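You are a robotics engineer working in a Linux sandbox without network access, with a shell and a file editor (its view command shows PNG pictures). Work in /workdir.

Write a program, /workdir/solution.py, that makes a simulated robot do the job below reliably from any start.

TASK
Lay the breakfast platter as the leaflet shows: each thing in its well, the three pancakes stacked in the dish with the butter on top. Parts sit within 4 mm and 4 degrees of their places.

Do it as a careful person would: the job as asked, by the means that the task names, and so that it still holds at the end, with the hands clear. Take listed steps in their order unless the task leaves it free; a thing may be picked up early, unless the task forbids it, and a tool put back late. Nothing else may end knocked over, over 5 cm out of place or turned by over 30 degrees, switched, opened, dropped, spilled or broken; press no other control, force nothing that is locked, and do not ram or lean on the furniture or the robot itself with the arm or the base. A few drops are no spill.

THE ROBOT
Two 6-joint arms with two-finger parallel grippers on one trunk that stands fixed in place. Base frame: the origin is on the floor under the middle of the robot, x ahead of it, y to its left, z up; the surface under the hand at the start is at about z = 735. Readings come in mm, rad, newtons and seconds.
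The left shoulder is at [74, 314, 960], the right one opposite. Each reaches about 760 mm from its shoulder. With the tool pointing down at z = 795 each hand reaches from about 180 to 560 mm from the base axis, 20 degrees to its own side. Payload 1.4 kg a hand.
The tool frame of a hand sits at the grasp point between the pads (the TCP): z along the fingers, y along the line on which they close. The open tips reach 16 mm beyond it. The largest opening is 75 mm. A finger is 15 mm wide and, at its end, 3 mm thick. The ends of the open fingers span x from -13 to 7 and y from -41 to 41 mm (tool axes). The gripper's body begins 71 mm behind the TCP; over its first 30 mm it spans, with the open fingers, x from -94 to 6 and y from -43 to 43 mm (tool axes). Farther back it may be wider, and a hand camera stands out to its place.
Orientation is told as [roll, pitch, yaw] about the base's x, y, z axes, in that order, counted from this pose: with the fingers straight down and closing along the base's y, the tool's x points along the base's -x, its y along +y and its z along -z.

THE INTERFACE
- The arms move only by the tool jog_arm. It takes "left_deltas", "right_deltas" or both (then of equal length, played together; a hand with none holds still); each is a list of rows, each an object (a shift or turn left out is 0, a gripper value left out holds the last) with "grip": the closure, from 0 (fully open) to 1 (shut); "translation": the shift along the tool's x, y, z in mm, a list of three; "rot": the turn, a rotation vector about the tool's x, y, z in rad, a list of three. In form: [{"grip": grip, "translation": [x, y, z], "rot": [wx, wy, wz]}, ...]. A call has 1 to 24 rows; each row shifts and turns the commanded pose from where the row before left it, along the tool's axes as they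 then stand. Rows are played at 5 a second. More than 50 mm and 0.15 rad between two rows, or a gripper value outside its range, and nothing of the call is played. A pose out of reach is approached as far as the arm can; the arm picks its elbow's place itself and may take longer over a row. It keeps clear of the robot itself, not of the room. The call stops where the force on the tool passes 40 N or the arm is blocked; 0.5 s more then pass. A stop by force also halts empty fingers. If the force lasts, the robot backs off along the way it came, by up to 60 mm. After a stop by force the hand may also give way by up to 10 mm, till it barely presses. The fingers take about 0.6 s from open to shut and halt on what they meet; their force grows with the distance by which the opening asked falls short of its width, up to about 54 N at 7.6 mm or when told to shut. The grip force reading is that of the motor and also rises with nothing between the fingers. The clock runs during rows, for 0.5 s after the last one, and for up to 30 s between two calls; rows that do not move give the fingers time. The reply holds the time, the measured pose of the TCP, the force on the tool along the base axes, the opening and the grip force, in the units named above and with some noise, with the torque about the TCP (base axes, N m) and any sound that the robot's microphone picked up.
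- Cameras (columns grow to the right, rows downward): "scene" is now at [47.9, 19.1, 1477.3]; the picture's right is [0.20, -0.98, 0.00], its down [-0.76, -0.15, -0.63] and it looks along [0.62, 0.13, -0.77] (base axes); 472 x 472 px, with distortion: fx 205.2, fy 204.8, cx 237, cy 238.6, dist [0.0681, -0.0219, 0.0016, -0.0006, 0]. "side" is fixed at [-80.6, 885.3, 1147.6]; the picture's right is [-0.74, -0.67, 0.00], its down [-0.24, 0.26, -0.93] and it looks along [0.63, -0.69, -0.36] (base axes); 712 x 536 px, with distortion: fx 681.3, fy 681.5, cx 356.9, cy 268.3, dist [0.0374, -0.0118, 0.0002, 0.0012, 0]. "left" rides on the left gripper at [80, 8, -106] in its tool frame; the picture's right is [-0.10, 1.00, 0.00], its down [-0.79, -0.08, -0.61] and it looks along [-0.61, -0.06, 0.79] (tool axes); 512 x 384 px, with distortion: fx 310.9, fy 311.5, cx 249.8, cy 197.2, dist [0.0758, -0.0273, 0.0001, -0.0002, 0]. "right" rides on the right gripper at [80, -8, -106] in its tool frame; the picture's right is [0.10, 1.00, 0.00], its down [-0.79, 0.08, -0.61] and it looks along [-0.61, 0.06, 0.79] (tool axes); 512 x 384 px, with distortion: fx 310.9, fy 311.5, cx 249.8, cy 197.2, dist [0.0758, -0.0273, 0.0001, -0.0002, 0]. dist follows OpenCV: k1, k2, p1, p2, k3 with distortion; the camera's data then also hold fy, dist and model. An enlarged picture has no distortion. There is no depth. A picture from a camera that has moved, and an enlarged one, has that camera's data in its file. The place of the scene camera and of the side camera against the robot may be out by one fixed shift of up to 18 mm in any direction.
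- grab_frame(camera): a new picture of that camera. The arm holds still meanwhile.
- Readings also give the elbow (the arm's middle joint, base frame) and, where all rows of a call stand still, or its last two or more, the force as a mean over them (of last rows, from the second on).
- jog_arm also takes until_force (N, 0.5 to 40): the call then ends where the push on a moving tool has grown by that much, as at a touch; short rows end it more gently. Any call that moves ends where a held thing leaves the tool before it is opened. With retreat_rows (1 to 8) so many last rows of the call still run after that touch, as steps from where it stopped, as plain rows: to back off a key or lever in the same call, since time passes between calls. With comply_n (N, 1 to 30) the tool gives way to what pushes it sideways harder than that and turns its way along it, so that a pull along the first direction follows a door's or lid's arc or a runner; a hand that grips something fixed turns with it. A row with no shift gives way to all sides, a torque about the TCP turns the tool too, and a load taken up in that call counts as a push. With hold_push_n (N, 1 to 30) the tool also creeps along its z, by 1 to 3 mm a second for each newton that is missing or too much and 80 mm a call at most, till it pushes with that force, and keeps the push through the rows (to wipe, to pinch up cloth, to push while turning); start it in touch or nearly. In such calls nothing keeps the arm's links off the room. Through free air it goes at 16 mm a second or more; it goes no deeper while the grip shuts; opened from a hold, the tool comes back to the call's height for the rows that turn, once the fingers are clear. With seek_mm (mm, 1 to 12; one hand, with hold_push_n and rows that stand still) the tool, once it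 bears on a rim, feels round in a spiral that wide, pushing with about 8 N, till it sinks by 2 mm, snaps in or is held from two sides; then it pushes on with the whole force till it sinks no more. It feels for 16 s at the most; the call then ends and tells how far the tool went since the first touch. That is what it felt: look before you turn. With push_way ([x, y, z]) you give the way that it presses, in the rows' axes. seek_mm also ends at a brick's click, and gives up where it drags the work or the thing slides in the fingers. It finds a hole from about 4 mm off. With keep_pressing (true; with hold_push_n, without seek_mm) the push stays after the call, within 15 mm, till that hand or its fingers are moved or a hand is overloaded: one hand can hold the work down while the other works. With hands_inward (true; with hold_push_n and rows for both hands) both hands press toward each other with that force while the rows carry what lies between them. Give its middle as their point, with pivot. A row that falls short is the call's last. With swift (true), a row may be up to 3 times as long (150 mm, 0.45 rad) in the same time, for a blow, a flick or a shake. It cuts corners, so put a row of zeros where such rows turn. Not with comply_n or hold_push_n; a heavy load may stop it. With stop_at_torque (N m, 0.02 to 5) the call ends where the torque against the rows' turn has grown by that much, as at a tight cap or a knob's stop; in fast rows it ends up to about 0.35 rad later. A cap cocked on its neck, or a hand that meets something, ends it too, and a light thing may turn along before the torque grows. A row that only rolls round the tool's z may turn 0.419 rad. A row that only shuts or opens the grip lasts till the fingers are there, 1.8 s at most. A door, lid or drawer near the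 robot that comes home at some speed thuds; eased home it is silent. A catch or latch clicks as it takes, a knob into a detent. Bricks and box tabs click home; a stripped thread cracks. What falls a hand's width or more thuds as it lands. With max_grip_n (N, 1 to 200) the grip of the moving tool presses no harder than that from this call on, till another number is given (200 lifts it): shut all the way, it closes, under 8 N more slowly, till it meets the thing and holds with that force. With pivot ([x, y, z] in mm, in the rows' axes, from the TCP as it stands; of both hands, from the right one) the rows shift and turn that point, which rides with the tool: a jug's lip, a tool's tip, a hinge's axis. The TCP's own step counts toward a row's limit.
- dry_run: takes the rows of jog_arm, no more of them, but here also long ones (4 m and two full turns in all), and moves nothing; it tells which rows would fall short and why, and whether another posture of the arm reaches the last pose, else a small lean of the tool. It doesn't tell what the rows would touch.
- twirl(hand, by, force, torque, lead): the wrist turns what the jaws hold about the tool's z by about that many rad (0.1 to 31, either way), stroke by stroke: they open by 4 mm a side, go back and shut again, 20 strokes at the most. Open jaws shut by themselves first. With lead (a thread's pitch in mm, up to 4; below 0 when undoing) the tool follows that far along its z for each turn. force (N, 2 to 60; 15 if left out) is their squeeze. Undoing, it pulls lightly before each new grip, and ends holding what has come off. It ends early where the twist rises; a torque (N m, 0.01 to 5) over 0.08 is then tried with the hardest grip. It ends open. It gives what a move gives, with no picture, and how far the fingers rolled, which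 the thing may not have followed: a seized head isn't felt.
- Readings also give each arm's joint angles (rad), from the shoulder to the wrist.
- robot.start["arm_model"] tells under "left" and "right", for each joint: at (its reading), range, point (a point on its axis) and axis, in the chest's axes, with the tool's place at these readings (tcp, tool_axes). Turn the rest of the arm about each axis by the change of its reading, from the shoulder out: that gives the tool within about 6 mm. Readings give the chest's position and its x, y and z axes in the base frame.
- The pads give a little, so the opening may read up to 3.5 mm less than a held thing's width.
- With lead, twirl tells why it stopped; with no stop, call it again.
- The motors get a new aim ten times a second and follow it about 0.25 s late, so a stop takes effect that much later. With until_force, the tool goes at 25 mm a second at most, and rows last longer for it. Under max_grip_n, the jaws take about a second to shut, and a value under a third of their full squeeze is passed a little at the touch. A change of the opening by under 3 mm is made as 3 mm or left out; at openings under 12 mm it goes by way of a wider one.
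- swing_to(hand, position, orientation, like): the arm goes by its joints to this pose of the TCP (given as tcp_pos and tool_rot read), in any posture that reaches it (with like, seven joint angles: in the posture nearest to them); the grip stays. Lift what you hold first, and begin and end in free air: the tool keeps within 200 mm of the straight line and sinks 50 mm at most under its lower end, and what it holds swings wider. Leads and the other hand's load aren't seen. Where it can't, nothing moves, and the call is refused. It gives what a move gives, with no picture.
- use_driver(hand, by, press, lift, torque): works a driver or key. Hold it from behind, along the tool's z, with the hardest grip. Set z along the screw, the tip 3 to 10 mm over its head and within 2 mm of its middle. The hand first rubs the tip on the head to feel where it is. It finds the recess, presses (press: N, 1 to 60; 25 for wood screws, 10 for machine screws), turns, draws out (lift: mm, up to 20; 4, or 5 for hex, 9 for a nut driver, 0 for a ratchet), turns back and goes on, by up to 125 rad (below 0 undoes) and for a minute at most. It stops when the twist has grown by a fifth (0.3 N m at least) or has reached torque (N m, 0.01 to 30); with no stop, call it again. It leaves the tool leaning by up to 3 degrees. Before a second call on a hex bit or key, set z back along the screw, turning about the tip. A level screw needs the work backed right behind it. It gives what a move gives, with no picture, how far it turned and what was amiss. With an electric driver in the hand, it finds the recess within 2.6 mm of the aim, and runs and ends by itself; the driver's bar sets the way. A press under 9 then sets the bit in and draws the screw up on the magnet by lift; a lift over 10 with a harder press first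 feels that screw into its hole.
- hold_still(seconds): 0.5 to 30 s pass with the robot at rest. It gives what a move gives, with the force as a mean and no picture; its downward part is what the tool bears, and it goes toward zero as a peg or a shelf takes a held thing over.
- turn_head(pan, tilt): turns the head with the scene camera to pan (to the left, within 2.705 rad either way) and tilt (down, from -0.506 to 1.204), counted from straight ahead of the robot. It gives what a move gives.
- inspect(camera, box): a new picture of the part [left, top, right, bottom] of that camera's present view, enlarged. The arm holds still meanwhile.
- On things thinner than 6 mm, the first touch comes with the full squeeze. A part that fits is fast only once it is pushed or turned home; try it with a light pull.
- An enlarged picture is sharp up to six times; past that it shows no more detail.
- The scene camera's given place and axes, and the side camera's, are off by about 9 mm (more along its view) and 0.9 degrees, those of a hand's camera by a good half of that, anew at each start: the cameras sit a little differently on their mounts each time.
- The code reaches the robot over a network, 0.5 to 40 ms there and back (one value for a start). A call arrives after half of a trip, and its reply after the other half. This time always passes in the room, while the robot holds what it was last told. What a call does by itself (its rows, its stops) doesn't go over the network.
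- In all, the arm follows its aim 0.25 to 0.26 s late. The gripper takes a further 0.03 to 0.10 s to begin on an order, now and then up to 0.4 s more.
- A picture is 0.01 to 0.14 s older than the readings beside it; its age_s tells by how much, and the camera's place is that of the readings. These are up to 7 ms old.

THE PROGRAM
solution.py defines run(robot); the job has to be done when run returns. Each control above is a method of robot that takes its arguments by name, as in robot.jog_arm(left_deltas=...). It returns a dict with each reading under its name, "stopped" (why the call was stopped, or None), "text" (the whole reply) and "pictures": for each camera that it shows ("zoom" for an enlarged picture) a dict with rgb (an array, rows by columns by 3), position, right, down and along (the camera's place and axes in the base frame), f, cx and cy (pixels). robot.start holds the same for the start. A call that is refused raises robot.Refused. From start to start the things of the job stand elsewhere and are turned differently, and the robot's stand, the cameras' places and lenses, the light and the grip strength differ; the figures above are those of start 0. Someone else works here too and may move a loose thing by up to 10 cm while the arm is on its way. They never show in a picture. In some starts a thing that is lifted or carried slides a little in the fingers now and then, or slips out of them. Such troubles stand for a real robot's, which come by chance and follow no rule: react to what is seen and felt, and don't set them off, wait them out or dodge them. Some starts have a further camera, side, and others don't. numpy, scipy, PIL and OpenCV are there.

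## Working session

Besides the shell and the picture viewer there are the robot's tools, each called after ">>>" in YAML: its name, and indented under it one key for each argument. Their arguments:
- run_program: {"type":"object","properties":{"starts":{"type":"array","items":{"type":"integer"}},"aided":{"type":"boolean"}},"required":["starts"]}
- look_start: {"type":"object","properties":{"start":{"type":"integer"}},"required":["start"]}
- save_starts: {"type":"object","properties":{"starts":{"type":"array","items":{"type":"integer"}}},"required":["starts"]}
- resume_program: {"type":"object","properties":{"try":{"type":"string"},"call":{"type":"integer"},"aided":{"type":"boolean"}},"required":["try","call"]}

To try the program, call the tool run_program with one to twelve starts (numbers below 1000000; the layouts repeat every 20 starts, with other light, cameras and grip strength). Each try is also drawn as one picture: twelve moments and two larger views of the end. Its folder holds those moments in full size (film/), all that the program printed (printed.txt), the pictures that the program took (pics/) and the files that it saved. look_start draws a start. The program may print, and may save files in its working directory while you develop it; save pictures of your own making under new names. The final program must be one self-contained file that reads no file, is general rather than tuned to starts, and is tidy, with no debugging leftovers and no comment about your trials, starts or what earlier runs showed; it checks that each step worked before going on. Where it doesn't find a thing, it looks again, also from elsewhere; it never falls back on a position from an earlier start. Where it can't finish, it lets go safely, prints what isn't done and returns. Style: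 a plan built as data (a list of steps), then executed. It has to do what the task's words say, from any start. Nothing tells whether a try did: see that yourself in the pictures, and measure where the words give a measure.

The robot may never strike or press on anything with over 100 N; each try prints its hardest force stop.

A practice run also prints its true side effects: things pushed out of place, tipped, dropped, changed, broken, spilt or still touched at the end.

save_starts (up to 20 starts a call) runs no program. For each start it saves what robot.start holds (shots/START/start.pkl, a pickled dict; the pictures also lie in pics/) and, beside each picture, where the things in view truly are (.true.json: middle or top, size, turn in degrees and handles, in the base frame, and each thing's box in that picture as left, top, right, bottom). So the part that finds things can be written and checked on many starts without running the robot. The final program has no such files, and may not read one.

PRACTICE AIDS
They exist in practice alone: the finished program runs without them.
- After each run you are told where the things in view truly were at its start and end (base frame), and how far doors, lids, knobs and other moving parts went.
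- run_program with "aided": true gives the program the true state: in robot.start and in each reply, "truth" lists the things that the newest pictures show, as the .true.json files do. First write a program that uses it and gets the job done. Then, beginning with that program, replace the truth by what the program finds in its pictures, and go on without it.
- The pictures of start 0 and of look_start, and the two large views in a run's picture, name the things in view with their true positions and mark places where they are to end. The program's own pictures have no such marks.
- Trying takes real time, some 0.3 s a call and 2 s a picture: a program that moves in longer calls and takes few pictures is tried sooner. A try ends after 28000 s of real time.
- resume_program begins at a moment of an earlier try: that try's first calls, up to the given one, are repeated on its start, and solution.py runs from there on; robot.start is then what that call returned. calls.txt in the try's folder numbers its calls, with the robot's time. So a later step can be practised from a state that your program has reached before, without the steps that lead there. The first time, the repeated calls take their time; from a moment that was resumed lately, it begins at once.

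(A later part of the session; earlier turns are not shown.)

>>> run_program:
  starts: [0,4,7,15,6,8,10,11,12,14,16,19]
  aided: true

```text
start 0: the program ran to its end; ended at 1375 s after 614 calls; force stops 0; side effects: none; picture: runs/025_start0/film.png
truly, at the start (base frame, mm): breakfast platter middle [465.0, 125.0, 742.0], turned -90.0 degrees; blue pancake dish middle [618.0, 548.0, 755.0], turned -99.0 degrees; mini pancake middle [324.0, 535.0, 755.0], turned -53.0 degrees; mini pancake middle [404.0, 396.0, 755.0], turned 53.0 degrees; mini pancake middle [305.0, 440.0, 755.0], turned -10.0 degrees; butter cube middle [603.0, 435.0, 750.0], turned 167.0 degrees; white egg cup middle [497.0, 367.0, 762.0], turned 127.0 degrees; boiled egg middle [613.0, 310.0, 755.0], turned 69.0 degrees; blue coffee cup middle [596.0, -161.0, 772.0], turned 1.0 degrees; corked syrup cruet middle [678.0, -250.0, 756.0], turned 97.0 degrees; white jam pot middle [515.0, -293.0, 763.0], turned -93.0 degrees; jam pot lid middle [369.0, -317.0, 756.0], turned -123.0 degrees; rolled red napkin middle [391.0, -112.0, 759.0], turned -93.0 degrees; dessert fork middle [388.0, -172.0, 751.0], turned -91.0 degrees; egg spoon middle [385.0, -228.0, 751.0], turned -95.0 degrees; green prep board middle [449.0, -202.0, 739.0], turned -93.0 degrees
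truly, at the end (base frame, mm): breakfast platter middle [465.0, 125.0, 742.0], turned -90.0 degrees; blue pancake dish middle [425.0, 126.0, 758.0], turned -104.0 degrees; mini pancake middle [426.0, 125.0, 811.0], turned -43.0 degrees; mini pancake middle [427.0, 127.0, 763.0], turned 58.0 degrees; mini pancake middle [426.0, 126.0, 787.0], turned -59.0 degrees; butter cube middle [426.0, 127.0, 830.0], turned 90.0 degrees; white egg cup middle [526.0, -9.0, 764.0], turned 51.0 degrees; boiled egg middle [526.0, -10.0, 801.0], turned 98.0 degrees; blue coffee cup middle [402.0, -26.0, 774.0], turned -90.0 degrees; corked syrup cruet middle [538.0, 83.0, 790.0], turned 79.0 degrees; white jam pot middle [538.0, 165.0, 765.0], turned -9.0 degrees; jam pot lid middle [537.0, 165.0, 792.0], turned -113.0 degrees; rolled red napkin middle [446.0, 272.0, 762.0], turned -90.0 degrees; dessert fork middle [435.0, 219.0, 753.0], turned -90.0 degrees; egg spoon middle [436.0, 36.0, 753.0], turned -90.0 degrees; green prep board middle [445.0, 453.0, 746.0], turned -90.0 degrees
The platter is laid.

start 4: the program ran to its end; ended at 1517 s after 652 calls; force stops 0; side effects: none; picture: runs/025_start4/film.png
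truly, at the start (base frame, mm): breakfast platter middle [365.0, 75.0, 742.0], turned -90.0 degrees; blue pancake dish middle [433.0, 445.0, 756.0], turned -90.0 degrees; mini pancake middle [311.0, 506.0, 755.0], turned 139.0 degrees; mini pancake middle [300.0, 385.0, 755.0], turned -20.0 degrees; mini pancake middle [198.0, 413.0, 755.0], turned -3.0 degrees; butter cube middle [195.0, 308.0, 750.0], turned -170.0 degrees; white egg cup middle [380.0, 305.0, 762.0], turned -102.0 degrees; boiled egg middle [299.0, 272.0, 767.0], turned 45.0 degrees; blue coffee cup middle [454.0, -164.0, 772.0], turned -21.0 degrees; corked syrup cruet middle [580.0, -318.0, 756.0], turned -79.0 degrees; white jam pot middle [404.0, -386.0, 761.0], turned -141.0 degrees; jam pot lid middle [309.0, -307.0, 756.0], turned 40.0 degrees; rolled red napkin middle [306.0, -175.0, 759.0], turned -98.0 degrees; dessert fork middle [274.0, -234.0, 751.0], turned -85.0 degrees; egg spoon middle [211.0, -399.0, 751.0], turned 176.0 degrees; green prep board middle [338.0, -259.0, 739.0], turned -87.0 degrees
truly, at the end (base frame, mm): breakfast platter middle [365.0, 75.0, 742.0], turned -90.0 degrees; blue pancake dish middle [324.0, 76.0, 758.0], turned -88.0 degrees; mini pancake middle [326.0, 76.0, 811.0], turned 126.0 degrees; mini pancake middle [325.0, 75.0, 763.0], turned 95.0 degrees; mini pancake middle [326.0, 76.0, 787.0], turned 29.0 degrees; butter cube middle [327.0, 76.0, 830.0], turned 90.0 degrees; white egg cup middle [426.0, -59.0, 764.0], turned -66.0 degrees; boiled egg middle [426.0, -59.0, 801.0], turned 167.0 degrees; blue coffee cup middle [302.0, -75.0, 774.0], turned -89.0 degrees; corked syrup cruet middle [438.0, 33.0, 790.0], turned -144.0 degrees;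 white jam pot middle [438.0, 114.0, 765.0], turned 10.0 degrees; jam pot lid middle [439.0, 115.0, 792.0], turned 142.0 degrees; rolled red napkin middle [343.0, 221.0, 762.0], turned -90.0 degrees; dessert fork middle [335.0, 169.0, 753.0], turned -90.0 degrees; egg spoon middle [339.0, -12.0, 753.0], turned -89.0 degrees; green prep board middle [345.0, 403.0, 746.0], turned -90.0 degrees
spoon: the right arm stopped: stopped in row 15 (right hand): the arm was blocked; the commanded pose is now the measured one
spoon: the right arm stopped: it touched something
spoon: no way to move the spoon
The platter is laid.

start 7: the program ran to its end; ended at 1323 s after 646 calls; force stops 0; side effects: none; picture: runs/025_start7/film.png
truly, at the start (base frame, mm): breakfast platter middle [365.0, 75.0, 742.0], turned -90.0 degrees; blue pancake dish middle [459.0, 502.0, 756.0], turned 63.0 degrees; mini pancake middle [316.0, 481.0, 755.0], turned -90.0 degrees; mini pancake middle [317.0, 357.0, 755.0], turned 16.0 degrees; mini pancake middle [225.0, 447.0, 755.0], turned 175.0 degrees; butter cube middle [183.0, 286.0, 747.0], turned -173.0 degrees; white egg cup middle [387.0, 323.0, 762.0], turned -90.0 degrees; boiled egg middle [486.0, 265.0, 758.0], turned 165.0 degrees; blue coffee cup middle [472.0, -213.0, 772.0], turned -85.0 degrees; corked syrup cruet middle [446.0, -371.0, 788.0], turned 130.0 degrees; white jam pot middle [410.0, -297.0, 763.0], turned -180.0 degrees; jam pot lid middle [342.0, -377.0, 755.0], turned -116.0 degrees; rolled red napkin middle [344.0, -157.0, 759.0], turned 76.0 degrees; dessert fork middle [291.0, -221.0, 751.0], turned -91.0 degrees; egg spoon middle [238.0, -319.0, 751.0], turned 24.0 degrees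; wooden crank knob middle [460.0, -540.0, 753.0], turned -90.0 degrees
truly, at the end (base frame, mm): breakfast platter middle [365.0, 75.0, 742.0], turned -90.0 degrees; blue pancake dish middle [325.0, 76.0, 758.0], turned 51.0 degrees; mini pancake middle [327.0, 75.0, 811.0], turned -97.0 degrees; mini pancake middle [325.0, 75.0, 763.0], turned -9.0 degrees; mini pancake middle [325.0, 74.0, 787.0], turned 165.0 degrees; butter cube middle [326.0, 75.0, 830.0], turned -90.0 degrees; white egg cup middle [426.0, -59.0, 764.0], turned -175.0 degrees; boiled egg middle [426.0, -59.0, 801.0], turned -106.0 degrees; blue coffee cup middle [302.0, -76.0, 774.0], turned -90.0 degrees; corked syrup cruet middle [439.0, 33.0, 790.0], turned 21.0 degrees; white jam pot middle [438.0, 114.0, 765.0], turned -82.0 degrees; jam pot lid middle [438.0, 114.0, 792.0], turned 22.0 degrees; rolled red napkin middle [343.0, 222.0, 761.0], turned 90.0 degrees; dessert fork middle [337.0, 167.0, 753.0], turned -90.0 degrees; egg spoon middle [336.0, -14.0, 753.0], turned -90.0 degrees; green prep board middle [354.0, 407.0, 746.0], turned -90.0 degrees
butter: the fingers did not get down around the butter
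butter: the fingers did not get down around the butter
butter: the fingers did not get down around the butter
butter: the fingers did not get down around the butter
butter: the fingers did not get down around the butter
butter: the fingers did not get down around the butter
butter: the fingers did not get down around the butter
The platter is laid.

start 15: the program did not end by itself; ended at 1099 s after 496 calls; force stops 0; side effects: none; picture: runs/025_start15/film.png
truly, at the start (base frame, mm): breakfast platter middle [353.0, -29.0, 742.0], turned -92.0 degrees; blue pancake dish middle [471.0, 422.0, 756.0], turned -134.0 degrees; mini pancake middle [308.0, 374.0, 755.0], turned -92.0 degrees; mini pancake middle [298.0, 283.0, 755.0], turned -22.0 degrees; mini pancake middle [195.0, 197.0, 755.0], turned 88.0 degrees; butter cube middle [235.0, 428.0, 749.0], turned 44.0 degrees; white egg cup middle [387.0, 281.0, 762.0], turned 37.0 degrees; boiled egg middle [275.0, 174.0, 767.0], turned -107.0 degrees; blue coffee cup middle [456.0, -301.0, 772.0], turned -122.0 degrees; corked syrup cruet middle [570.0, -398.0, 756.0], turned -96.0 degrees; white jam pot middle [426.0, -420.0, 763.0], turned -175.0 degrees; jam pot lid middle [227.0, -457.0, 756.0], turned -113.0 degrees; rolled red napkin middle [282.0, -270.0, 759.0], turned -92.0 degrees; dessert fork middle [280.0, -330.0, 751.0], turned -90.0 degrees; egg spoon middle [278.0, -386.0, 751.0], turned -94.0 degrees; green prep board middle [341.0, -360.0, 739.0], turned -92.0 degrees
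truly, at the end (base frame, mm): breakfast platter middle [353.0, -29.0, 742.0], turned -92.0 degrees; blue pancake dish middle [313.0, -27.0, 758.0], turned -46.0 degrees; mini pancake middle [311.0, -27.0, 811.0], turned 32.0 degrees; mini pancake middle [313.0, -27.0, 787.0], turned 90.0 degrees; mini pancake middle [313.0, -27.0, 763.0], turned 82.0 degrees; butter cube middle [313.0, -27.0, 830.0], turned -3.0 degrees; white egg cup middle [409.0, -166.0, 764.0], turned 119.0 degrees; boiled egg middle [409.0, -167.0, 801.0], turned 142.0 degrees; blue coffee cup middle [477.0, -220.0, 779.0], turned -74.0 degrees; corked syrup cruet middle [424.0, -74.0, 790.0], turned -127.0 degrees; white jam pot middle [428.0, 7.0, 765.0], turned -34.0 degrees; jam pot lid middle [428.0, 6.0, 792.0], turned -25.0 degrees; rolled red napkin middle [282.0, -270.0, 760.0], turned -92.0 degrees; dessert fork middle [280.0, -330.0, 751.0], turned -90.0 degrees; egg spoon middle [278.0, -386.0, 751.0], turned -94.0 degrees; green prep board middle [341.0, -360.0, 739.0], turned -92.0 degrees
cup: the cup is not where it was
cup: no way to move the cup

start 6: the program ran to its end; ended at 1451 s after 650 calls; force stops 0; side effects: none; picture: runs/025_start6/film.png
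truly, at the start (base frame, mm): breakfast platter middle [465.0, -25.0, 742.0], turned -90.0 degrees; blue pancake dish middle [601.0, 408.0, 756.0], turned 72.0 degrees; mini pancake middle [414.0, 379.0, 755.0], turned -93.0 degrees; mini pancake middle [400.0, 246.0, 755.0], turned 88.0 degrees; mini pancake middle [295.0, 219.0, 755.0], turned 85.0 degrees; butter cube middle [485.0, 366.0, 750.0], turned 164.0 degrees; white egg cup middle [476.0, 217.0, 762.0], turned -93.0 degrees; boiled egg middle [562.0, 219.0, 774.0], turned -93.0 degrees; blue coffee cup middle [600.0, -291.0, 772.0], turned 16.0 degrees; corked syrup cruet middle [567.0, -373.0, 788.0], turned -90.0 degrees; white jam pot middle [546.0, -450.0, 763.0], turned 120.0 degrees; jam pot lid middle [393.0, -454.0, 756.0], turned -25.0 degrees; rolled red napkin middle [399.0, -242.0, 759.0], turned 92.0 degrees; dessert fork middle [429.0, -299.0, 751.0], turned 87.0 degrees; egg spoon middle [383.0, -381.0, 751.0], turned -92.0 degrees; green prep board middle [448.0, 303.0, 746.0], turned -93.0 degrees
truly, at the end (base frame, mm): breakfast platter middle [465.0, -25.0, 742.0], turned -90.0 degrees; blue pancake dish middle [424.0, -25.0, 758.0], turned -17.0 degrees; mini pancake middle [425.0, -26.0, 811.0], turned 26.0 degrees; mini pancake middle [425.0, -24.0, 763.0], turned -135.0 degrees; mini pancake middle [426.0, -27.0, 787.0], turned -151.0 degrees; butter cube middle [424.0, -26.0, 830.0], turned 88.0 degrees; white egg cup middle [527.0, -160.0, 764.0], turned -10.0 degrees; boiled egg middle [527.0, -160.0, 800.0], turned -128.0 degrees; blue coffee cup middle [402.0, -175.0, 774.0], turned -89.0 degrees; corked syrup cruet middle [538.0, -67.0, 790.0], turned -49.0 degrees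; white jam pot middle [538.0, 15.0, 765.0], turned -122.0 degrees; jam pot lid middle [537.0, 16.0, 792.0], turned 127.0 degrees; rolled red napkin middle [444.0, 121.0, 762.0], turned 90.0 degrees; dessert fork middle [435.0, 68.0, 753.0], turned -90.0 degrees; egg spoon middle [435.0, -114.0, 753.0], turned -90.0 degrees; green prep board middle [445.0, -353.0, 739.0], turned -90.0 degrees
egg: the left arm stopped: stopped in row 8 (left hand): the held thing left the tool; the commanded pose is now the measured one
The platter is laid.

start 8: the program ran to its end; ended at 1483 s after 708 calls; force stops 0; side effects: none; picture: runs/025_start8/film.png
truly, at the start (base frame, mm): breakfast platter middle [465.0, 75.0, 742.0], turned -90.0 degrees; blue pancake dish middle [587.0, 493.0, 756.0], turned 103.0 degrees; mini pancake middle [417.0, 500.0, 755.0], turned 46.0 degrees; mini pancake middle [400.0, 385.0, 755.0], turned -20.0 degrees; mini pancake middle [305.0, 407.0, 755.0], turned 155.0 degrees; butter cube middle [271.0, 311.0, 747.0], turned 1.0 degrees; white egg cup middle [437.0, 307.0, 762.0], turned -130.0 degrees; boiled egg middle [327.0, 244.0, 762.0], turned -114.0 degrees; blue coffee cup middle [574.0, -162.0, 772.0], turned -85.0 degrees; corked syrup cruet middle [569.0, -308.0, 788.0], turned -5.0 degrees; white jam pot middle [503.0, -383.0, 760.0], turned -145.0 degrees; jam pot lid middle [391.0, -376.0, 754.0], turned -164.0 degrees; rolled red napkin middle [371.0, -158.0, 759.0], turned -92.0 degrees; dessert fork middle [369.0, -218.0, 751.0], turned -90.0 degrees; egg spoon middle [367.0, -274.0, 751.0], turned -94.0 degrees; wooden crank knob middle [560.0, -540.0, 753.0], turned -90.0 degrees
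truly, at the end (base frame, mm): breakfast platter middle [465.0, 75.0, 742.0], turned -90.0 degrees; blue pancake dish middle [425.0, 76.0, 758.0], turned -24.0 degrees; mini pancake middle [426.0, 77.0, 811.0], turned 45.0 degrees; mini pancake middle [426.0, 75.0, 763.0], turned -22.0 degrees; mini pancake middle [424.0, 77.0, 787.0], turned 160.0 degrees; butter cube middle [426.0, 76.0, 830.0], turned 90.0 degrees; white egg cup middle [528.0, -59.0, 764.0], turned -156.0 degrees; boiled egg middle [528.0, -59.0, 800.0], turned -96.0 degrees; blue coffee cup middle [402.0, -76.0, 774.0], turned -91.0 degrees; corked syrup cruet middle [538.0, 32.0, 790.0], turned -27.0 degrees; white jam pot middle [538.0, 115.0, 765.0], turned -32.0 degrees; jam pot lid middle [539.0, 116.0, 792.0], turned -25.0 degrees; rolled red napkin middle [444.0, 221.0, 762.0], turned -90.0 degrees; dessert fork middle [437.0, 169.0, 753.0], turned -90.0 degrees; egg spoon middle [435.0, -12.0, 753.0], turned -89.0 degrees; green prep board middle [445.0, 403.0, 746.0], turned -90.0 degrees
napkin: the fingers did not get down around the napkin
The platter is laid.

start 10: the program ran to its end; ended at 1150 s after 525 calls; force stops 0; side effects: none; picture: runs/025_start10/film.png
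truly, at the start (base frame, mm): breakfast platter middle [365.0, -25.0, 742.0], turned -90.0 degrees; blue pancake dish middle [488.0, 358.0, 756.0], turned 127.0 degrees; mini pancake middle [315.0, 382.0, 755.0], turned -92.0 degrees; mini pancake middle [313.0, 261.0, 755.0], turned 85.0 degrees; mini pancake middle [215.0, 347.0, 755.0], turned -34.0 degrees; butter cube middle [211.0, 257.0, 750.0], turned -27.0 degrees; white egg cup middle [380.0, 222.0, 762.0], turned -92.0 degrees; boiled egg middle [436.0, 192.0, 770.0], turned -1.0 degrees; blue coffee cup middle [481.0, -297.0, 772.0], turned 178.0 degrees; corked syrup cruet middle [470.0, -443.0, 788.0], turned -144.0 degrees; white jam pot middle [381.0, -488.0, 760.0], turned 6.0 degrees; jam pot lid middle [314.0, -438.0, 756.0], turned -94.0 degrees; rolled red napkin middle [290.0, -250.0, 759.0], turned 95.0 degrees; dessert fork middle [279.0, -322.0, 751.0], turned -92.0 degrees; egg spoon middle [186.0, -468.0, 751.0], turned -178.0 degrees; green prep board middle [339.0, -354.0, 739.0], turned -94.0 degrees
truly, at the end (base frame, mm): breakfast platter middle [365.0, -25.0, 742.0], turned -90.0 degrees; blue pancake dish middle [324.0, -25.0, 758.0], turned 124.0 degrees; mini pancake middle [324.0, -26.0, 811.0], turned -102.0 degrees; mini pancake middle [324.0, -24.0, 763.0], turned 87.0 degrees; mini pancake middle [325.0, -25.0, 787.0], turned 26.0 degrees; butter cube middle [324.0, -24.0, 830.0], turned -91.0 degrees; white egg cup middle [426.0, -161.0, 764.0], turned -131.0 degrees; boiled egg middle [426.0, -161.0, 800.0], turned 21.0 degrees; blue coffee cup middle [302.0, -176.0, 774.0], turned -90.0 degrees; corked syrup cruet middle [439.0, -68.0, 790.0], turned -77.0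 degrees; white jam pot middle [438.0, 14.0, 765.0], turned -127.0 degrees; jam pot lid middle [437.0, 14.0, 792.0], turned 100.0 degrees; rolled red napkin middle [343.0, 119.0, 761.0], turned 90.0 degrees; dessert fork middle [336.0, 67.0, 753.0], turned -90.0 degrees; egg spoon middle [335.0, -114.0, 753.0], turned -90.0 degrees; green prep board middle [339.0, -354.0, 739.0], turned -94.0 degrees
The platter is laid.

start 11: the program ran to its end; ended at 1420 s after 661 calls; force stops 0; side effects: none; picture: runs/025_start11/film.png
truly, at the start (base frame, mm): breakfast platter middle [469.0, 119.0, 742.0], turned -88.0 degrees; blue pancake dish middle [666.0, 501.0, 756.0], turned -176.0 degrees; mini pancake middle [520.0, 567.0, 755.0], turned -50.0 degrees; mini pancake middle [460.0, 431.0, 755.0], turned -20.0 degrees; mini pancake middle [428.0, 576.0, 753.0], turned -137.0 degrees; butter cube middle [361.0, 546.0, 750.0], turned 29.0 degrees; white egg cup middle [438.0, 350.0, 762.0], turned 40.0 degrees; boiled egg middle [565.0, 384.0, 770.0], turned 139.0 degrees; blue coffee cup middle [616.0, -165.0, 772.0], turned 172.0 degrees; corked syrup cruet middle [643.0, -276.0, 788.0], turned 21.0 degrees; white jam pot middle [565.0, -315.0, 763.0], turned -75.0 degrees; jam pot lid middle [394.0, -317.0, 756.0], turned -85.0 degrees; rolled red napkin middle [429.0, -118.0, 759.0], turned -93.0 degrees; dessert fork middle [426.0, -178.0, 751.0], turned -91.0 degrees; egg spoon middle [423.0, -234.0, 751.0], turned -95.0 degrees; green prep board middle [505.0, 449.0, 746.0], turned -90.0 degrees
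truly, at the end (base frame, mm): breakfast platter middle [469.0, 119.0, 742.0], turned -88.0 degrees; blue pancake dish middle [429.0, 117.0, 758.0], turned -173.0 degrees; mini pancake middle [429.0, 117.0, 811.0], turned -58.0 degrees; mini pancake middle [429.0, 118.0, 763.0], turned -22.0 degrees; mini pancake middle [429.0, 118.0, 787.0], turned 20.0 degrees; butter cube middle [430.0, 118.0, 830.0], turned -178.0 degrees; white egg cup middle [535.0, -15.0, 764.0], turned 92.0 degrees; boiled egg middle [535.0, -15.0, 801.0], turned 112.0 degrees; blue coffee cup middle [410.0, -34.0, 774.0], turned -89.0 degrees; corked syrup cruet middle [543.0, 79.0, 790.0], turned 42.0 degrees; white jam pot middle [540.0, 161.0, 765.0], turned -132.0 degrees; jam pot lid middle [540.0, 162.0, 792.0], turned -67.0 degrees; rolled red napkin middle [445.0, 263.0, 761.0], turned -89.0 degrees; dessert fork middle [437.0, 212.0, 753.0], turned -88.0 degrees; egg spoon middle [443.0, 29.0, 753.0], turned -88.0 degrees; green prep board middle [505.0, 449.0, 746.0], turned -90.0 degrees
The platter is laid.

start 12: the program ran to its end; ended at 1584 s after 676 calls; force stops 0; side effects: none; picture: runs/025_start12/film.png
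truly, at the start (base frame, mm): breakfast platter middle [365.0, -25.0, 742.0], turned -90.0 degrees; blue pancake dish middle [497.0, 368.0, 756.0], turned 121.0 degrees; mini pancake middle [314.0, 334.0, 755.0], turned -22.0 degrees; mini pancake middle [252.0, 203.0, 755.0], turned 92.0 degrees; mini pancake middle [216.0, 313.0, 755.0], turned -178.0 degrees; butter cube middle [232.0, 435.0, 747.0], turned 166.0 degrees; white egg cup middle [418.0, 232.0, 762.0], turned 173.0 degrees; boiled egg middle [494.0, 186.0, 770.0], turned 21.0 degrees; blue coffee cup middle [456.0, -288.0, 772.0], turned -120.0 degrees; corked syrup cruet middle [428.0, -468.0, 788.0], turned 140.0 degrees; white jam pot middle [241.0, -479.0, 762.0], turned 32.0 degrees; jam pot lid middle [319.0, -466.0, 756.0], turned 149.0 degrees; rolled red napkin middle [329.0, -270.0, 759.0], turned -92.0 degrees; dessert fork middle [281.0, -324.0, 751.0], turned -88.0 degrees; egg spoon middle [281.0, -380.0, 751.0], turned -92.0 degrees; pump collar middle [460.0, 564.0, 744.0], turned -90.0 degrees
truly, at the end (base frame, mm): breakfast platter middle [365.0, -25.0, 742.0], turned -90.0 degrees; blue pancake dish middle [324.0, -24.0, 758.0], turned 123.0 degrees; mini pancake middle [324.0, -25.0, 811.0], turned 78.0 degrees; mini pancake middle [324.0, -25.0, 763.0], turned -138.0 degrees; mini pancake middle [324.0, -25.0, 787.0], turned -100.0 degrees; butter cube middle [325.0, -24.0, 830.0], turned 90.0 degrees; white egg cup middle [427.0, -160.0, 764.0], turned 77.0 degrees; boiled egg middle [427.0, -160.0, 801.0], turned -35.0 degrees; blue coffee cup middle [302.0, -176.0, 774.0], turned -90.0 degrees; corked syrup cruet middle [438.0, -68.0, 790.0], turned 142.0 degrees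; white jam pot middle [438.0, 15.0, 765.0], turned 99.0 degrees; jam pot lid middle [438.0, 14.0, 792.0], turned -110.0 degrees; rolled red napkin middle [342.0, 120.0, 764.0], turned -92.0 degrees; dessert fork middle [335.0, 67.0, 753.0], turned -90.0 degrees; egg spoon middle [339.0, -112.0, 753.0], turned -90.0 degrees; pump collar middle [460.0, 564.0, 744.0], turned -90.0 degrees
spoon: the spoon cannot be put there the way it is held
spoon: the spoon cannot be put there the way it is held
The platter is laid.

start 14: the program ran to its end; ended at 1179 s after 544 calls; force stops 0; side effects: none; picture: runs/025_start14/film.png
truly, at the start (base frame, mm): breakfast platter middle [365.0, 25.0, 742.0], turned -90.0 degrees; blue pancake dish middle [459.0, 418.0, 756.0], turned -29.0 degrees; mini pancake middle [307.0, 429.0, 755.0], turned -90.0 degrees; mini pancake middle [252.0, 318.0, 755.0], turned 63.0 degrees; mini pancake middle [196.0, 431.0, 755.0], turned 103.0 degrees; butter cube middle [200.0, 250.0, 750.0], turned -172.0 degrees; white egg cup middle [377.0, 270.0, 762.0], turned -90.0 degrees; boiled egg middle [537.0, 235.0, 755.0], turned 110.0 degrees; blue coffee cup middle [466.0, -245.0, 772.0], turned -122.0 degrees; corked syrup cruet middle [342.0, -417.0, 788.0], turned 111.0 degrees; white jam pot middle [463.0, -424.0, 763.0], turned -157.0 degrees; jam pot lid middle [244.0, -415.0, 756.0], turned -1.0 degrees; rolled red napkin middle [319.0, -211.0, 759.0], turned 89.0 degrees; dessert fork middle [320.0, -281.0, 751.0], turned -88.0 degrees; egg spoon middle [287.0, -330.0, 751.0], turned -94.0 degrees; green prep board middle [345.0, 355.0, 746.0], turned -90.0 degrees
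truly, at the end (base frame, mm): breakfast platter middle [365.0, 25.0, 742.0], turned -90.0 degrees; blue pancake dish middle [324.0, 26.0, 758.0], turned -31.0 degrees; mini pancake middle [325.0, 26.0, 787.0], turned -101.0 degrees; mini pancake middle [325.0, 25.0, 763.0], turned -162.0 degrees; mini pancake middle [324.0, 26.0, 811.0], turned 122.0 degrees; butter cube middle [325.0, 25.0, 830.0], turned -180.0 degrees; white egg cup middle [427.0, -109.0, 764.0], turned 94.0 degrees; boiled egg middle [427.0, -109.0, 800.0], turned -116.0 degrees; blue coffee cup middle [302.0, -126.0, 774.0], turned -90.0 degrees; corked syrup cruet middle [438.0, -18.0, 790.0], turned -136.0 degrees; white jam pot middle [438.0, 64.0, 765.0], turned -59.0 degrees; jam pot lid middle [438.0, 64.0, 792.0], turned 68.0 degrees; rolled red napkin middle [344.0, 171.0, 762.0], turned 90.0 degrees; dessert fork middle [337.0, 117.0, 753.0], turned -90.0 degrees; egg spoon middle [340.0, -63.0, 753.0], turned -89.0 degrees; green prep board middle [345.0, 355.0, 746.0], turned -90.0 degrees
The platter is laid.

start 16: the program did not end by itself; ended at 1090 s after 474 calls; force stops 0; side effects: none; picture: runs/025_start16/film.png
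truly, at the start (base frame, mm): breakfast platter middle [470.0, -79.0, 742.0], turned -90.0 degrees; blue pancake dish middle [516.0, 339.0, 756.0], turned -90.0 degrees; mini pancake middle [384.0, 333.0, 755.0], turned -89.0 degrees; mini pancake middle [513.0, 226.0, 755.0], turned -174.0 degrees; mini pancake middle [294.0, 365.0, 755.0], turned -32.0 degrees; butter cube middle [299.0, 222.0, 750.0], turned -79.0 degrees; white egg cup middle [408.0, 164.0, 762.0], turned 84.0 degrees; boiled egg middle [592.0, 110.0, 756.0], turned -148.0 degrees; blue coffee cup middle [555.0, -346.0, 772.0], turned 99.0 degrees; corked syrup cruet middle [407.0, -499.0, 788.0], turned 87.0 degrees; white jam pot middle [594.0, -451.0, 763.0], turned 7.0 degrees; jam pot lid middle [582.0, -527.0, 756.0], turned 21.0 degrees; rolled red napkin middle [392.0, -313.0, 759.0], turned -93.0 degrees; dessert fork middle [389.0, -373.0, 751.0], turned -91.0 degrees; egg spoon middle [385.0, -429.0, 751.0], turned -95.0 degrees; pump collar middle [560.0, 514.0, 744.0], turned -90.0 degrees
truly, at the end (base frame, mm): breakfast platter middle [470.0, -79.0, 742.0], turned -90.0 degrees; blue pancake dish middle [430.0, -80.0, 758.0], turned -89.0 degrees; mini pancake middle [431.0, -80.0, 787.0], turned 149.0 degrees; mini pancake middle [431.0, -81.0, 763.0], turned -65.0 degrees; mini pancake middle [429.0, -79.0, 811.0], turned 76.0 degrees; butter cube middle [432.0, -78.0, 830.0], turned -90.0 degrees; white egg cup middle [531.0, -213.0, 764.0], turned 21.0 degrees; boiled egg middle [531.0, -213.0, 801.0], turned 40.0 degrees; blue coffee cup middle [555.0, -346.0, 772.0], turned 99.0 degrees; corked syrup cruet middle [543.0, -121.0, 790.0], turned 115.0 degrees;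 white jam pot middle [544.0, -40.0, 765.0], turned 26.0 degrees; jam pot lid middle [544.0, -40.0, 792.0], turned 78.0 degrees; rolled red napkin middle [392.0, -313.0, 759.0], turned -93.0 degrees; dessert fork middle [389.0, -373.0, 751.0], turned -91.0 degrees; egg spoon middle [385.0, -429.0, 751.0], turned -95.0 degrees; green prep board middle [449.0, -404.0, 739.0], turned -93.0 degrees

start 19: the program ran to its end; ended at 1471 s after 690 calls; force stops 0; side effects: none; picture: runs/025_start19/film.png
truly, at the start (base frame, mm): breakfast platter middle [420.0, 28.0, 742.0], turned -91.0 degrees; blue pancake dish middle [532.0, 440.0, 756.0], turned -38.0 degrees; mini pancake middle [358.0, 445.0, 755.0], turned 82.0 degrees; mini pancake middle [374.0, 352.0, 755.0], turned 13.0 degrees; mini pancake middle [276.0, 458.0, 755.0], turned -119.0 degrees; butter cube middle [246.0, 325.0, 750.0], turned 132.0 degrees; white egg cup middle [271.0, 257.0, 762.0], turned -72.0 degrees; boiled egg middle [513.0, 275.0, 774.0], turned -90.0 degrees; blue coffee cup middle [508.0, -240.0, 772.0], turned -120.0 degrees; corked syrup cruet middle [622.0, -385.0, 756.0], turned 92.0 degrees; white jam pot middle [456.0, -329.0, 763.0], turned -82.0 degrees; jam pot lid middle [339.0, -436.0, 753.0], turned -42.0 degrees; rolled red napkin middle [367.0, -201.0, 759.0], turned 81.0 degrees; dessert fork middle [333.0, -275.0, 751.0], turned -88.0 degrees; egg spoon middle [333.0, -331.0, 751.0], turned -92.0 degrees; green prep board middle [395.0, 353.0, 746.0], turned -90.0 degrees
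truly, at the end (base frame, mm): breakfast platter middle [420.0, 28.0, 742.0], turned -91.0 degrees; blue pancake dish middle [381.0, 28.0, 758.0], turned -35.0 degrees; mini pancake middle [382.0, 28.0, 787.0], turned 108.0 degrees; mini pancake middle [382.0, 29.0, 763.0], turned 7.0 degrees; mini pancake middle [383.0, 29.0, 811.0], turned -136.0 degrees; butter cube middle [382.0, 28.0, 830.0], turned -1.0 degrees; white egg cup middle [480.0, -107.0, 764.0], turned -25.0 degrees; boiled egg middle [480.0, -107.0, 800.0], turned -83.0 degrees; blue coffee cup middle [357.0, -120.0, 774.0], turned -88.0 degrees; corked syrup cruet middle [492.0, -15.0, 790.0], turned 46.0 degrees; white jam pot middle [494.0, 66.0, 765.0], turned 23.0 degrees; jam pot lid middle [494.0, 67.0, 792.0], turned 88.0 degrees; rolled red napkin middle [401.0, 175.0, 762.0], turned 89.0 degrees; dessert fork middle [394.0, 120.0, 753.0], turned -91.0 degrees; egg spoon middle [390.0, -61.0, 753.0], turned -91.0 degrees; green prep board middle [395.0, 352.0, 746.0], turned -90.0 degrees
The platter is laid.
```

```bash
cd /workdir/dev && python judge.py 025 2>&1 | head -60; ls -la ../runs/025_start15 ../runs/025_start16; tail -5 ../runs/025_start15/printed.txt ../runs/025_start16/printed.txt; tail -5 ../runs/025_start15/calls.txt ../runs/025_start16/calls.txt
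```

```text
025_start0 614 OK fork 2.2 spoon 1.4 dish 1.1 napkin 1.6 pancake 2.8 eggcup 1.4 pot 1.0 cup 1.5 pancake 1.4 cruet 1.0 lid 2.0 egg 1.1/t4 pancake 1.0 cube 2.3
025_start10 525 OK fork 1.4 spoon 2.2 dish 1.1 napkin 2.8 pancake 1.4 eggcup 1.4 pot 1.4 cup 1.5 pancake 0.0 cruet 1.0 lid 2.2 egg 1.5/t2 pancake 1.4 cube 1.5/y-1
025_start11 661 OK fork 1.3 spoon 1.5 dish 0.8 napkin 1.7/y-1 pancake 0.4 eggcup 1.4 pot 1.7 cup 2.5/y-1 pancake 0.4 cruet 1.5 lid 1.6 egg 1.5/t2 pancake 0.6 cube 1.1
025_start12 676 BAD fork 2.2 spoon 2.2 dish 1.5 pancake 1.0 napkin 4.2/y-2/t31 eggcup 0.0 pot 1.0 cup 1.5 pancake 1.0 cruet 1.4 lid 1.4 egg 0.5/t1 pancake 1.0 cube 1.1
025_start14 544 OK fork 1.0 spoon 3.0/y1 dish 1.5 napkin 1.2 pancake 0.0 eggcup 1.0 pot 1.4 cup 1.5 pancake 1.0 cruet 1.4 lid 1.4 egg 1.1 pancake 1.4 cube 0.4
/workdir/runs/025_start15 [Errno 2] No such file or directory: '/workdir/runs/025_start15/calls.pkl'
/workdir/runs/025_start16 [Errno 2] No such file or directory: '/workdir/runs/025_start16/calls.pkl'
025_start19 690 OK fork 1.5 spoon 1.6 dish 1.3 napkin 1.8 pancake 2.0 eggcup 1.1 pot 1.0 cup 1.9/y3 pancake 2.1 cruet 1.3 lid 0.8 egg 1.2/t1 pancake 3.0 cube 2.2
025_start4 652 OK fork 2.2 spoon 2.2/y1 dish 1.5 napkin 2.1 pancake 0.0 eggcup 1.4 pot 1.4 cup 1.1/y1 pancake 1.4 cruet 1.0 lid 0.2 egg 1.5/t1 pancake 1.4 cube 2.3
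025_start6 650 OK fork 2.0 spoon 2.2 dish 1.1 napkin 1.2 pancake 1.0 eggcup 0.0 pot 1.0 cup 1.1/y1 pancake 2.2 cruet 1.0 lid 2.2 egg 0.5/t2 pancake 1.0 cube 1.5/y-2
025_start7 646 OK fork 1.0 spoon 1.4 dish 1.1 napkin 2.3 pancake 0.0 eggcup 1.4 pot 1.4 cup 1.5 pancake 1.0 cruet 0.0 lid 1.4 egg 1.5/t1 pancake 2.0 cube 1.1
025_start8 708 OK fork 1.0 spoon 2.2/y1 dish 1.1 napkin 1.2/t3 pancake 1.0 eggcup 1.4 pot 1.0 cup 1.5/y-1 pancake 2.2 cruet 1.4 lid 1.0 egg 1.5 pancake 2.2 cube 1.5
../runs/025_start15:
total 1180
drwxr-xr-x  4 agent agent    4096 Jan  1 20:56 .
drwxr-xr-x 73 agent agent    4096 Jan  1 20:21 ..
-rw-r--r--  1 agent agent   10083 Jan  1  1970 calls.txt
drwxr-xr-x  2 agent agent    4096 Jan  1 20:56 film
-rw-r--r--  1 agent agent 1036366 Jan  1  1970 film.png
drwxr-xr-x  2 agent agent   12288 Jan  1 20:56 pics
-rw-r--r--  1 agent agent      61 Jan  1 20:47 printed.txt
-rw-r--r--  1 agent agent  124130 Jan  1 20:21 solution.py

../runs/025_start16:
total 1176
drwxr-xr-x  4 agent agent    4096 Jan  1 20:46 .
drwxr-xr-x 73 agent agent    4096 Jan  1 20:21 ..
-rw-r--r--  1 agent agent    9658 Jan  1  1970 calls.txt
drwxr-xr-x  2 agent agent    4096 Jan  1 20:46 film
-rw-r--r--  1 agent agent 1037843 Jan  1  1970 film.png
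drwxr-xr-x  2 agent agent   12288 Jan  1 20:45 pics
-rw-r--r--  1 agent agent       0 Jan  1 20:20 printed.txt
-rw-r--r--  1 agent agent  124130 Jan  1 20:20 solution.pytail: option used in invalid context -- 5
tail: option used in invalid context -- 5
```

```bash
cd /workdir/runs; for s in 15 16; do echo == $s; tail -n 8 025_start$s/calls.txt; ls 025_start$s/pics | tail -n 4; ls 025_start$s/pics | wc -l; done; ls -la --time-style=full-iso 025_start*/printed.txt 025_start*/calls.pkl; cat ../dev/hook.py; cat ../dev/snap.py; ls -la 025_start0; df -h /workdir | tail -n1; free -m
```

```text
== 15
489 1091.2 s grab_frame
490 1098.3 s jog_arm
491 1098.3 s inspect
492 1098.4 s inspect
493 1098.4 s inspect
494 1098.5 s inspect
495 1098.5 s inspect
496 1098.5 s inspect
547_zoom.json
547_zoom.png
548_zoom.json
548_zoom.png
222
== 16
467 1067.0 s jog_arm
468 1071.6 s jog_arm
469 1071.6 s grab_frame
470 1077.6 s jog_arm
471 1082.1 s jog_arm
472 1087.6 s jog_arm
473 1089.7 s jog_arm
474 1089.7 s grab_frame
521_left.json
521_left.png
526_right.json
526_right.png
212
-rw-r--r-- 1 agent agent 40756518 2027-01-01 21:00:40.440310610 +0000 025_start0/calls.pkl
-rw-r--r-- 1 agent agent       21 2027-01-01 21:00:40.408310609 +0000 025_start0/printed.txt
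-rw-r--r-- 1 agent agent 38390554 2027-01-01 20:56:29.952300045 +0000 025_start10/calls.pkl
-rw-r--r-- 1 agent agent       21 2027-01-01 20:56:29.880300042 +0000 025_start10/printed.txt
-rw-r--r-- 1 agent agent 42027810 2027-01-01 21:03:09.540316899 +0000 025_start11/calls.pkl
-rw-r--r-- 1 agent agent       21 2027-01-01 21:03:09.508316898 +0000 025_start11/printed.txt
-rw-r--r-- 1 agent agent 49505847 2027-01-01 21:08:02.656329262 +0000 025_start12/calls.pkl
-rw-r--r-- 1 agent agent      133 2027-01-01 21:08:02.624329261 +0000 025_start12/printed.txt
-rw-r--r-- 1 agent agent 40008918 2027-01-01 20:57:38.236302925 +0000 025_start14/calls.pkl
-rw-r--r-- 1 agent agent       21 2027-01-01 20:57:38.208302924 +0000 025_start14/printed.txt
-rw-r--r-- 1 agent agent       61 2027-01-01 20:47:21.852276927 +0000 025_start15/printed.txt
-rw-r--r-- 1 agent agent        0 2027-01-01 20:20:33.738061707 +0000 025_start16/printed.txt
-rw-r--r-- 1 agent agent 42367731 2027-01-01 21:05:45.328323470 +0000 025_start19/calls.pkl
-rw-r--r-- 1 agent agent       21 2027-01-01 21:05:45.292323468 +0000 025_start19/printed.txt
-rw-r--r-- 1 agent agent 44852479 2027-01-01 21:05:02.060321645 +0000 025_start4/calls.pkl
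-rw-r--r-- 1 agent agent      230 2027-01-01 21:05:02.024321643 +0000 025_start4/printed.txt
-rw-r--r-- 1 agent agent 40251900 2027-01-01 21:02:36.400315501 +0000 025_start6/calls.pkl
-rw-r--r-- 1 agent agent      151 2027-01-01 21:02:36.360315499 +0000 025_start6/printed.txt
-rw-r--r-- 1 agent agent 45700031 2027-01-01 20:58:55.264306174 +0000 025_start7/calls.pkl
-rw-r--r-- 1 agent agent      406 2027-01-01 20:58:55.224306172 +0000 025_start7/printed.txt
-rw-r--r-- 1 agent agent 43568119 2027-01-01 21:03:45.276318406 +0000 025_start8/calls.pkl
-rw-r--r-- 1 agent agent       76 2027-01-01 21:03:45.244318405 +0000 025_start8/printed.txt


# ---- dev hook
import pickle, time, traceback, sys
np.set_printoptions(precision=1, suppress=True, linewidth=220)
CALLS = []; LINES = []; REPLAY = False
def fmt(a):
    if isinstance(a, Thing): return a.kind
    if isinstance(a, Fit): return 'p%s z%s g%.2f m%s s%s' % (a.pose[:3, 3], np.array2string(a.pose[:3, 2], precision=2), a.grade, ','.join('%.2f' % x for x in a.match), ','.join('%.2f' % x for x in a.sight))
    if isinstance(a, (float, np.floating)): return '%.2f' % a
    if isinstance(a, tuple): return ' '.join(map(fmt, a))
    return str(a)
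def log(*a): LINES.append('[%d] ' % len(CALLS) + ' '.join(map(fmt, a)))
_print = print
def print(*a): log('PRINT', *a); _print(*a)
class Spy:
    def __init__(s, robot): s.r = robot; s.start = robot.start; s.Refused = robot.Refused
    def __getattr__(s, name):
        def call(**k):
            try: r = getattr(s.r, name)(**k)
            except s.r.Refused as e: CALLS.append((name, k, {'refused': str(e)})); raise
            d = dict(r); d['pictures'] = {c: dict(p, rgb=cv2.imencode('.png', np.ascontiguousarray(p['rgb']))[1]) for c, p in (r.get('pictures') or {}).items()}
            CALLS.append((name, k, d)); return r
        return call
_run = run
def run(robot):
    t0 = time.time()
    try: _run(Spy(robot))
    except Exception: log(traceback.format_exc()); _print(traceback.format_exc()[-900:])
    log('end', 'real %.0f' % (time.time() - t0))
    if not REPLAY:
        pickle.dump((dict(robot.start), CALLS), open('calls.pkl', 'wb')); open('log.txt', 'w').write('\n'.join(LINES) + '\n')

# ---- dev snapshots
import zlib
SNAPS = []
_vinit = View.__init__
def _vi(s, p, c): _vinit(s, p, c); s.idx = len(CALLS)
View.__init__ = _vi
import io
class _P(pickle.Pickler):
    def persistent_id(s, o):
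        if isinstance(o, Spy): return ('robot',)
        if isinstance(o, View): return ('view', id(o), o.idx, o.camera, o.pose, o.slack, o.blockers)
        if isinstance(o, type) and o.__name__ in ('Job', 'Arm', 'ArmModel', 'World', 'Thing', 'Step', 'Move', 'Fit'): return ('class', o.__name__)
def _wrap(cls, name):
    f = getattr(cls, name)
    def g(s, *a, **k):
        b = io.BytesIO(); _P(b).dump((s, a, k)); SNAPS.append((len(CALLS), name, zlib.compress(b.getvalue(), 1)))
        return f(s, *a, **k)
    setattr(cls, name, g)
for _n in ('measure', 'measure_held', 'spot', 'anchor', 'pick', 'approach', 'deliver', 'survey'):
    if hasattr(Job, _n): _wrap(Job, _n)
_run2 = run
def run(robot):
    try: _run2(robot)
    finally:
        if not REPLAY: pickle.dump(SNAPS, open('snaps.pkl', 'wb'))
total 74596
drwxr-xr-x  4 agent agent     4096 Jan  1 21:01 .
drwxr-xr-x 73 agent agent     4096 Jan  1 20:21 ..
-rw-r--r--  1 agent agent 40756518 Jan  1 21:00 calls.pkl
-rw-r--r--  1 agent agent    12636 Jan  1  1970 calls.txt
drwxr-xr-x  2 agent agent     4096 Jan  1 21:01 film
-rw-r--r--  1 agent agent  1043131 Jan  1  1970 film.png
-rw-r--r--  1 agent agent    26427 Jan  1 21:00 log.txt
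drwxr-xr-x  2 agent agent    12288 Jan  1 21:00 pics
-rw-r--r--  1 agent agent       21 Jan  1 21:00 printed.txt
-rw-r--r--  1 agent agent 34378643 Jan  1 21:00 snaps.pkl
-rw-r--r--  1 agent agent   124130 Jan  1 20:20 solution.py
/dev/vda        252G  7.7G   74G  10% /
               total        used        free      shared  buff/cache   available
Mem:            3984         366        3103          13         749        3618
Swap:              0           0           0
```

```bash
cd /workdir/dev; cat load.py; cat show.py; cat vis.py; sed -n '/^\[45[0-9]\]/,/^\[485\]/p' ../runs/025_start12/log.txt | cut -c1-220 | head -n 40
```

```text
"""state(run, call, name) -> (job, args) as they were when that method was entered"""
import sys,pickle,glob,zlib,io,cv2,numpy as np,functools
sys.path.insert(0,'/workdir/dev')
import sol
from sol import *
import vis
np.set_printoptions(precision=2,suppress=True,linewidth=220)
def rundir(run): return glob.glob(f'/workdir/runs/{run}*' if '_' not in run else f'/workdir/runs/{run.replace("_","_start")}')[0]
@functools.lru_cache(4)
def data(run): d=rundir(run); return pickle.load(open(d+'/calls.pkl','rb')),pickle.load(open(d+'/snaps.pkl','rb'))
def pic(run,i):
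    p=list(data(run)[0][1][i-1][2]['pictures'].values())[0]; return dict(p,rgb=cv2.imdecode(p['rgb'],1))
@functools.lru_cache(30)
def rawview(run,i,cam):
    if cam=='scene' : return mosaic([View(pic(run,j),'scene') for j in range(i-5,i+1)])
    return View(pic(run,i),cam)
def unpack(run,blob):
    import copy; seen={}
    class U(pickle.Unpickler):
        def persistent_load(s,p):
            if p[0]=='robot': return None
            if p[0]=='class': return getattr(sol,p[1])
            if p[1] not in seen:
                v=copy.copy(rawview(run,p[2],p[3])); v.idx=p[2]; v.pose,v.slack,v.blockers=p[4:7]; seen[p[1]]=v
            return seen[p[1]]
    s,a,k=U(io.BytesIO(zlib.decompress(blob))).load(); return s,a
def state(run,call,name,nth=0): return unpack(run,[b for i,n,b in data(run)[1] if i==call and n==name][nth])
def states(run,name): return [(i,functools.partial(unpack,run,b)) for i,n,b in data(run)[1] if n==name]
def crop(view,items,centre=None,half=70,size=320,hiding=()):
    """enlarged crop with outlines: items = [(shape,T,colour)]"""
    c=items[0][1][:3,3] if centre is None else centre
    uv=view.project(c); r=half/view.mm_per_pixel(c); k=size/(2*r)
    im=cv2.warpAffine(np.ascontiguousarray(view.rgb).astype(np.uint8),np.array([[k,0,size/2-k*uv[0]],[0,k,size/2-k*uv[1]]]),(size,size),flags=cv2.INTER_CUBIC)
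    for shape,T,col in items:
        pts=outline(shape,T,view,hiding or view.blockers,120)[0]
        for p in (view.project(pts)-uv)*k+size/2: cv2.circle(im,(int(p[0]*4),int(p[1]*4)),4,col,-1,cv2.LINE_AA,2)
    return im
def fmt(a):
    if isinstance(a,Thing): return a.kind
    if isinstance(a,Fit): return 'p%s z%s g%.2f m%s s%s c%.2f'%(a.pose[:3,3].round(1),a.pose[:3,2],a.grade,np.array(a.match),np.array(a.sight),a.closeness)
    if isinstance(a,(float,np.floating)): return '%.2f'%a
    if isinstance(a,tuple): return ' '.join(map(fmt,a))
    return str(a)
def verbose(): sol.log=lambda *a: print(*map(fmt,a))
"""python show.py RUN a b : compact list of calls"""
import sys,pickle,glob,numpy as np,re
np.set_printoptions(precision=1,suppress=True,linewidth=200)
st,calls=pickle.load(open('/workdir/runs/'+sys.argv[1].replace('_','_start')+'/calls.pkl','rb'))
hand='left'
for i in range(int(sys.argv[2]),int(sys.argv[3])+1):
    n,k,r=calls[i-1]
    if n in('grab_frame','inspect'): print(i,n,k); continue
    hand=k.get('hand') or ('left' if 'left_deltas' in k else 'right'); rows=k.get(hand+'_deltas',[])
    o={a:(np.round(b,2).tolist() if not isinstance(b,str) else b) for a,b in k.items() if 'deltas' not in a and a not in('like','position','orientation')}
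    if 'refused' in r: print(i,n,'REFUSED',r['refused']); continue
    extra=[l for l in r['text'].split('\n') if not re.match(r'(time|left_|right_|chest|head)',l)]
    print(i,n[:5],hand[0],len(rows),[round(x['grip'],2) for x in rows if 'grip' in x],o or '','t%.1f'%r['time'],np.array(r[hand+'_tcp_pos']),'F',np.array(r[hand+'_contact_force']),'op',r[hand+'_opening'],r[hand+'_finger_force'],' '.join(extra)[:260])
import cv2,numpy as np
def sheet(ims,cols,name,w=None,labels=None):
    out=[]
    for i,im in enumerate(ims):
        im=np.ascontiguousarray(im)
        if w: im=cv2.resize(im,(w,int(im.shape[0]*w/im.shape[1])),interpolation=cv2.INTER_AREA if w<im.shape[1] else cv2.INTER_CUBIC)
        if labels is not None: cv2.putText(im,str(labels[i]),(4,16),0,.5,(255,255,0),1,cv2.LINE_AA)
        out.append(im)
    H=max(i.shape[0] for i in out); W=max(i.shape[1] for i in out)
    rows=-(-len(out)//cols); S=np.zeros((rows*H,cols*W,3),np.uint8)
    for i,im in enumerate(out): S[i//cols*H:i//cols*H+im.shape[0],i%cols*W:i%cols*W+im.shape[1]]=im
    cv2.imwrite('/workdir/pics/'+name+'.png',S[...,::-1])
[452] settle 3 False -0.29
[454] pick napkin right 0.89 True tilt 15.77 open 54.00 miss [ 0.3 -0.7 -0.3] opening 32.00 8.60
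[457] anchor [ 0.2 -0.6  0.2] [0. 0. 0.]
[457] held napkin p[348.  113.2 791.1] z[ 1.    0.04 -0.  ] g0.73 m0.73 s0.77 [-0.3  0.3  0. ] [-0.3 -0.1 -0.8]
[459] anchor [-0.1  0.2  0. ] [ 0. -0. -0.]
[459] held napkin p[354.2 113.  772.9] z[1.   0.01 0.  ] g0.71 m0.71 s0.76 [-0.1  0.1  0.1] [-0.1  0.1 -0.1]
[463] settle 4 True -8.08
[463] above [ 0.3 -0.4  0. ]
[465] down [ 1.4  0.  -0.9] 5.00
[466] opened 16 [0.1 0.2 0.2]
[469] anchor [-0.2 -0.7 -0.2] [-0.  0. -0.]
[469]   option p[349.4 111.6 768.2] z[ 1.    0.   -0.07] g0.79 m0.79 s0.62 0.35
[469]   option p[354.  111.3 761.3] z[ 1.    0.01 -0.  ] g0.66 m0.66 s0.63 0
[469] measure napkin p[354.  111.3 761.3] z[ 1.    0.01 -0.  ] g0.66 m0.66 s0.63
[472] anchor [-0.6  0.4  0.9] [0. 0. 0.]
[472]   option p[351.2 111.1 764.7] z[ 1.    0.01 -0.04] g0.87 m0.76,0.93 s0.61,1.00 0.35
[472]   option p[351.3 110.6 761.7] z[1.   0.02 0.  ] g0.54 m0.56,0.52 s0.62,1.00 0
[472] measure napkin p[351.2 111.1 764.7] z[ 1.    0.01 -0.04] g0.87 m0.76,0.93 s0.61,1.00
[472] error napkin [-2.5 -2.   3.4] 2.55
[476] anchor [ 0.8 -0.  -0.3] [ 0.  -0.1 -0.1]
[476]   option p[351.3 111.3 764.6] z[ 1.    0.01 -0.04] g0.89 m0.74,0.96,0.91 s0.62,1.00,1.00 0.35
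[476]   option p[352.7 111.  762.1] z[ 1.    0.01 -0.  ] g0.64 m0.68,0.45,0.82 s0.63,1.00,1.00 0
[476] measure napkin p[352.7 111.  762.1] z[ 1.    0.01 -0.  ] g0.64 m0.68,0.45,0.82 s0.63,1.00,1.00
[476] error napkin [-1.1 -2.   0.8] 0.18
[479] measure spoon p[ 295.5 -388.3  750.4] z[ 0. -0.  1.] g0.93 m0.94,0.92 s1.00,0.78
[481] settle 1 False 0.43
[483] settle 1 False 0.17
[485] pick spoon right 7.67 True tilt 7.72 open 26.90 miss [-0.8 -0.   0.2] opening 5.00 28.40
```

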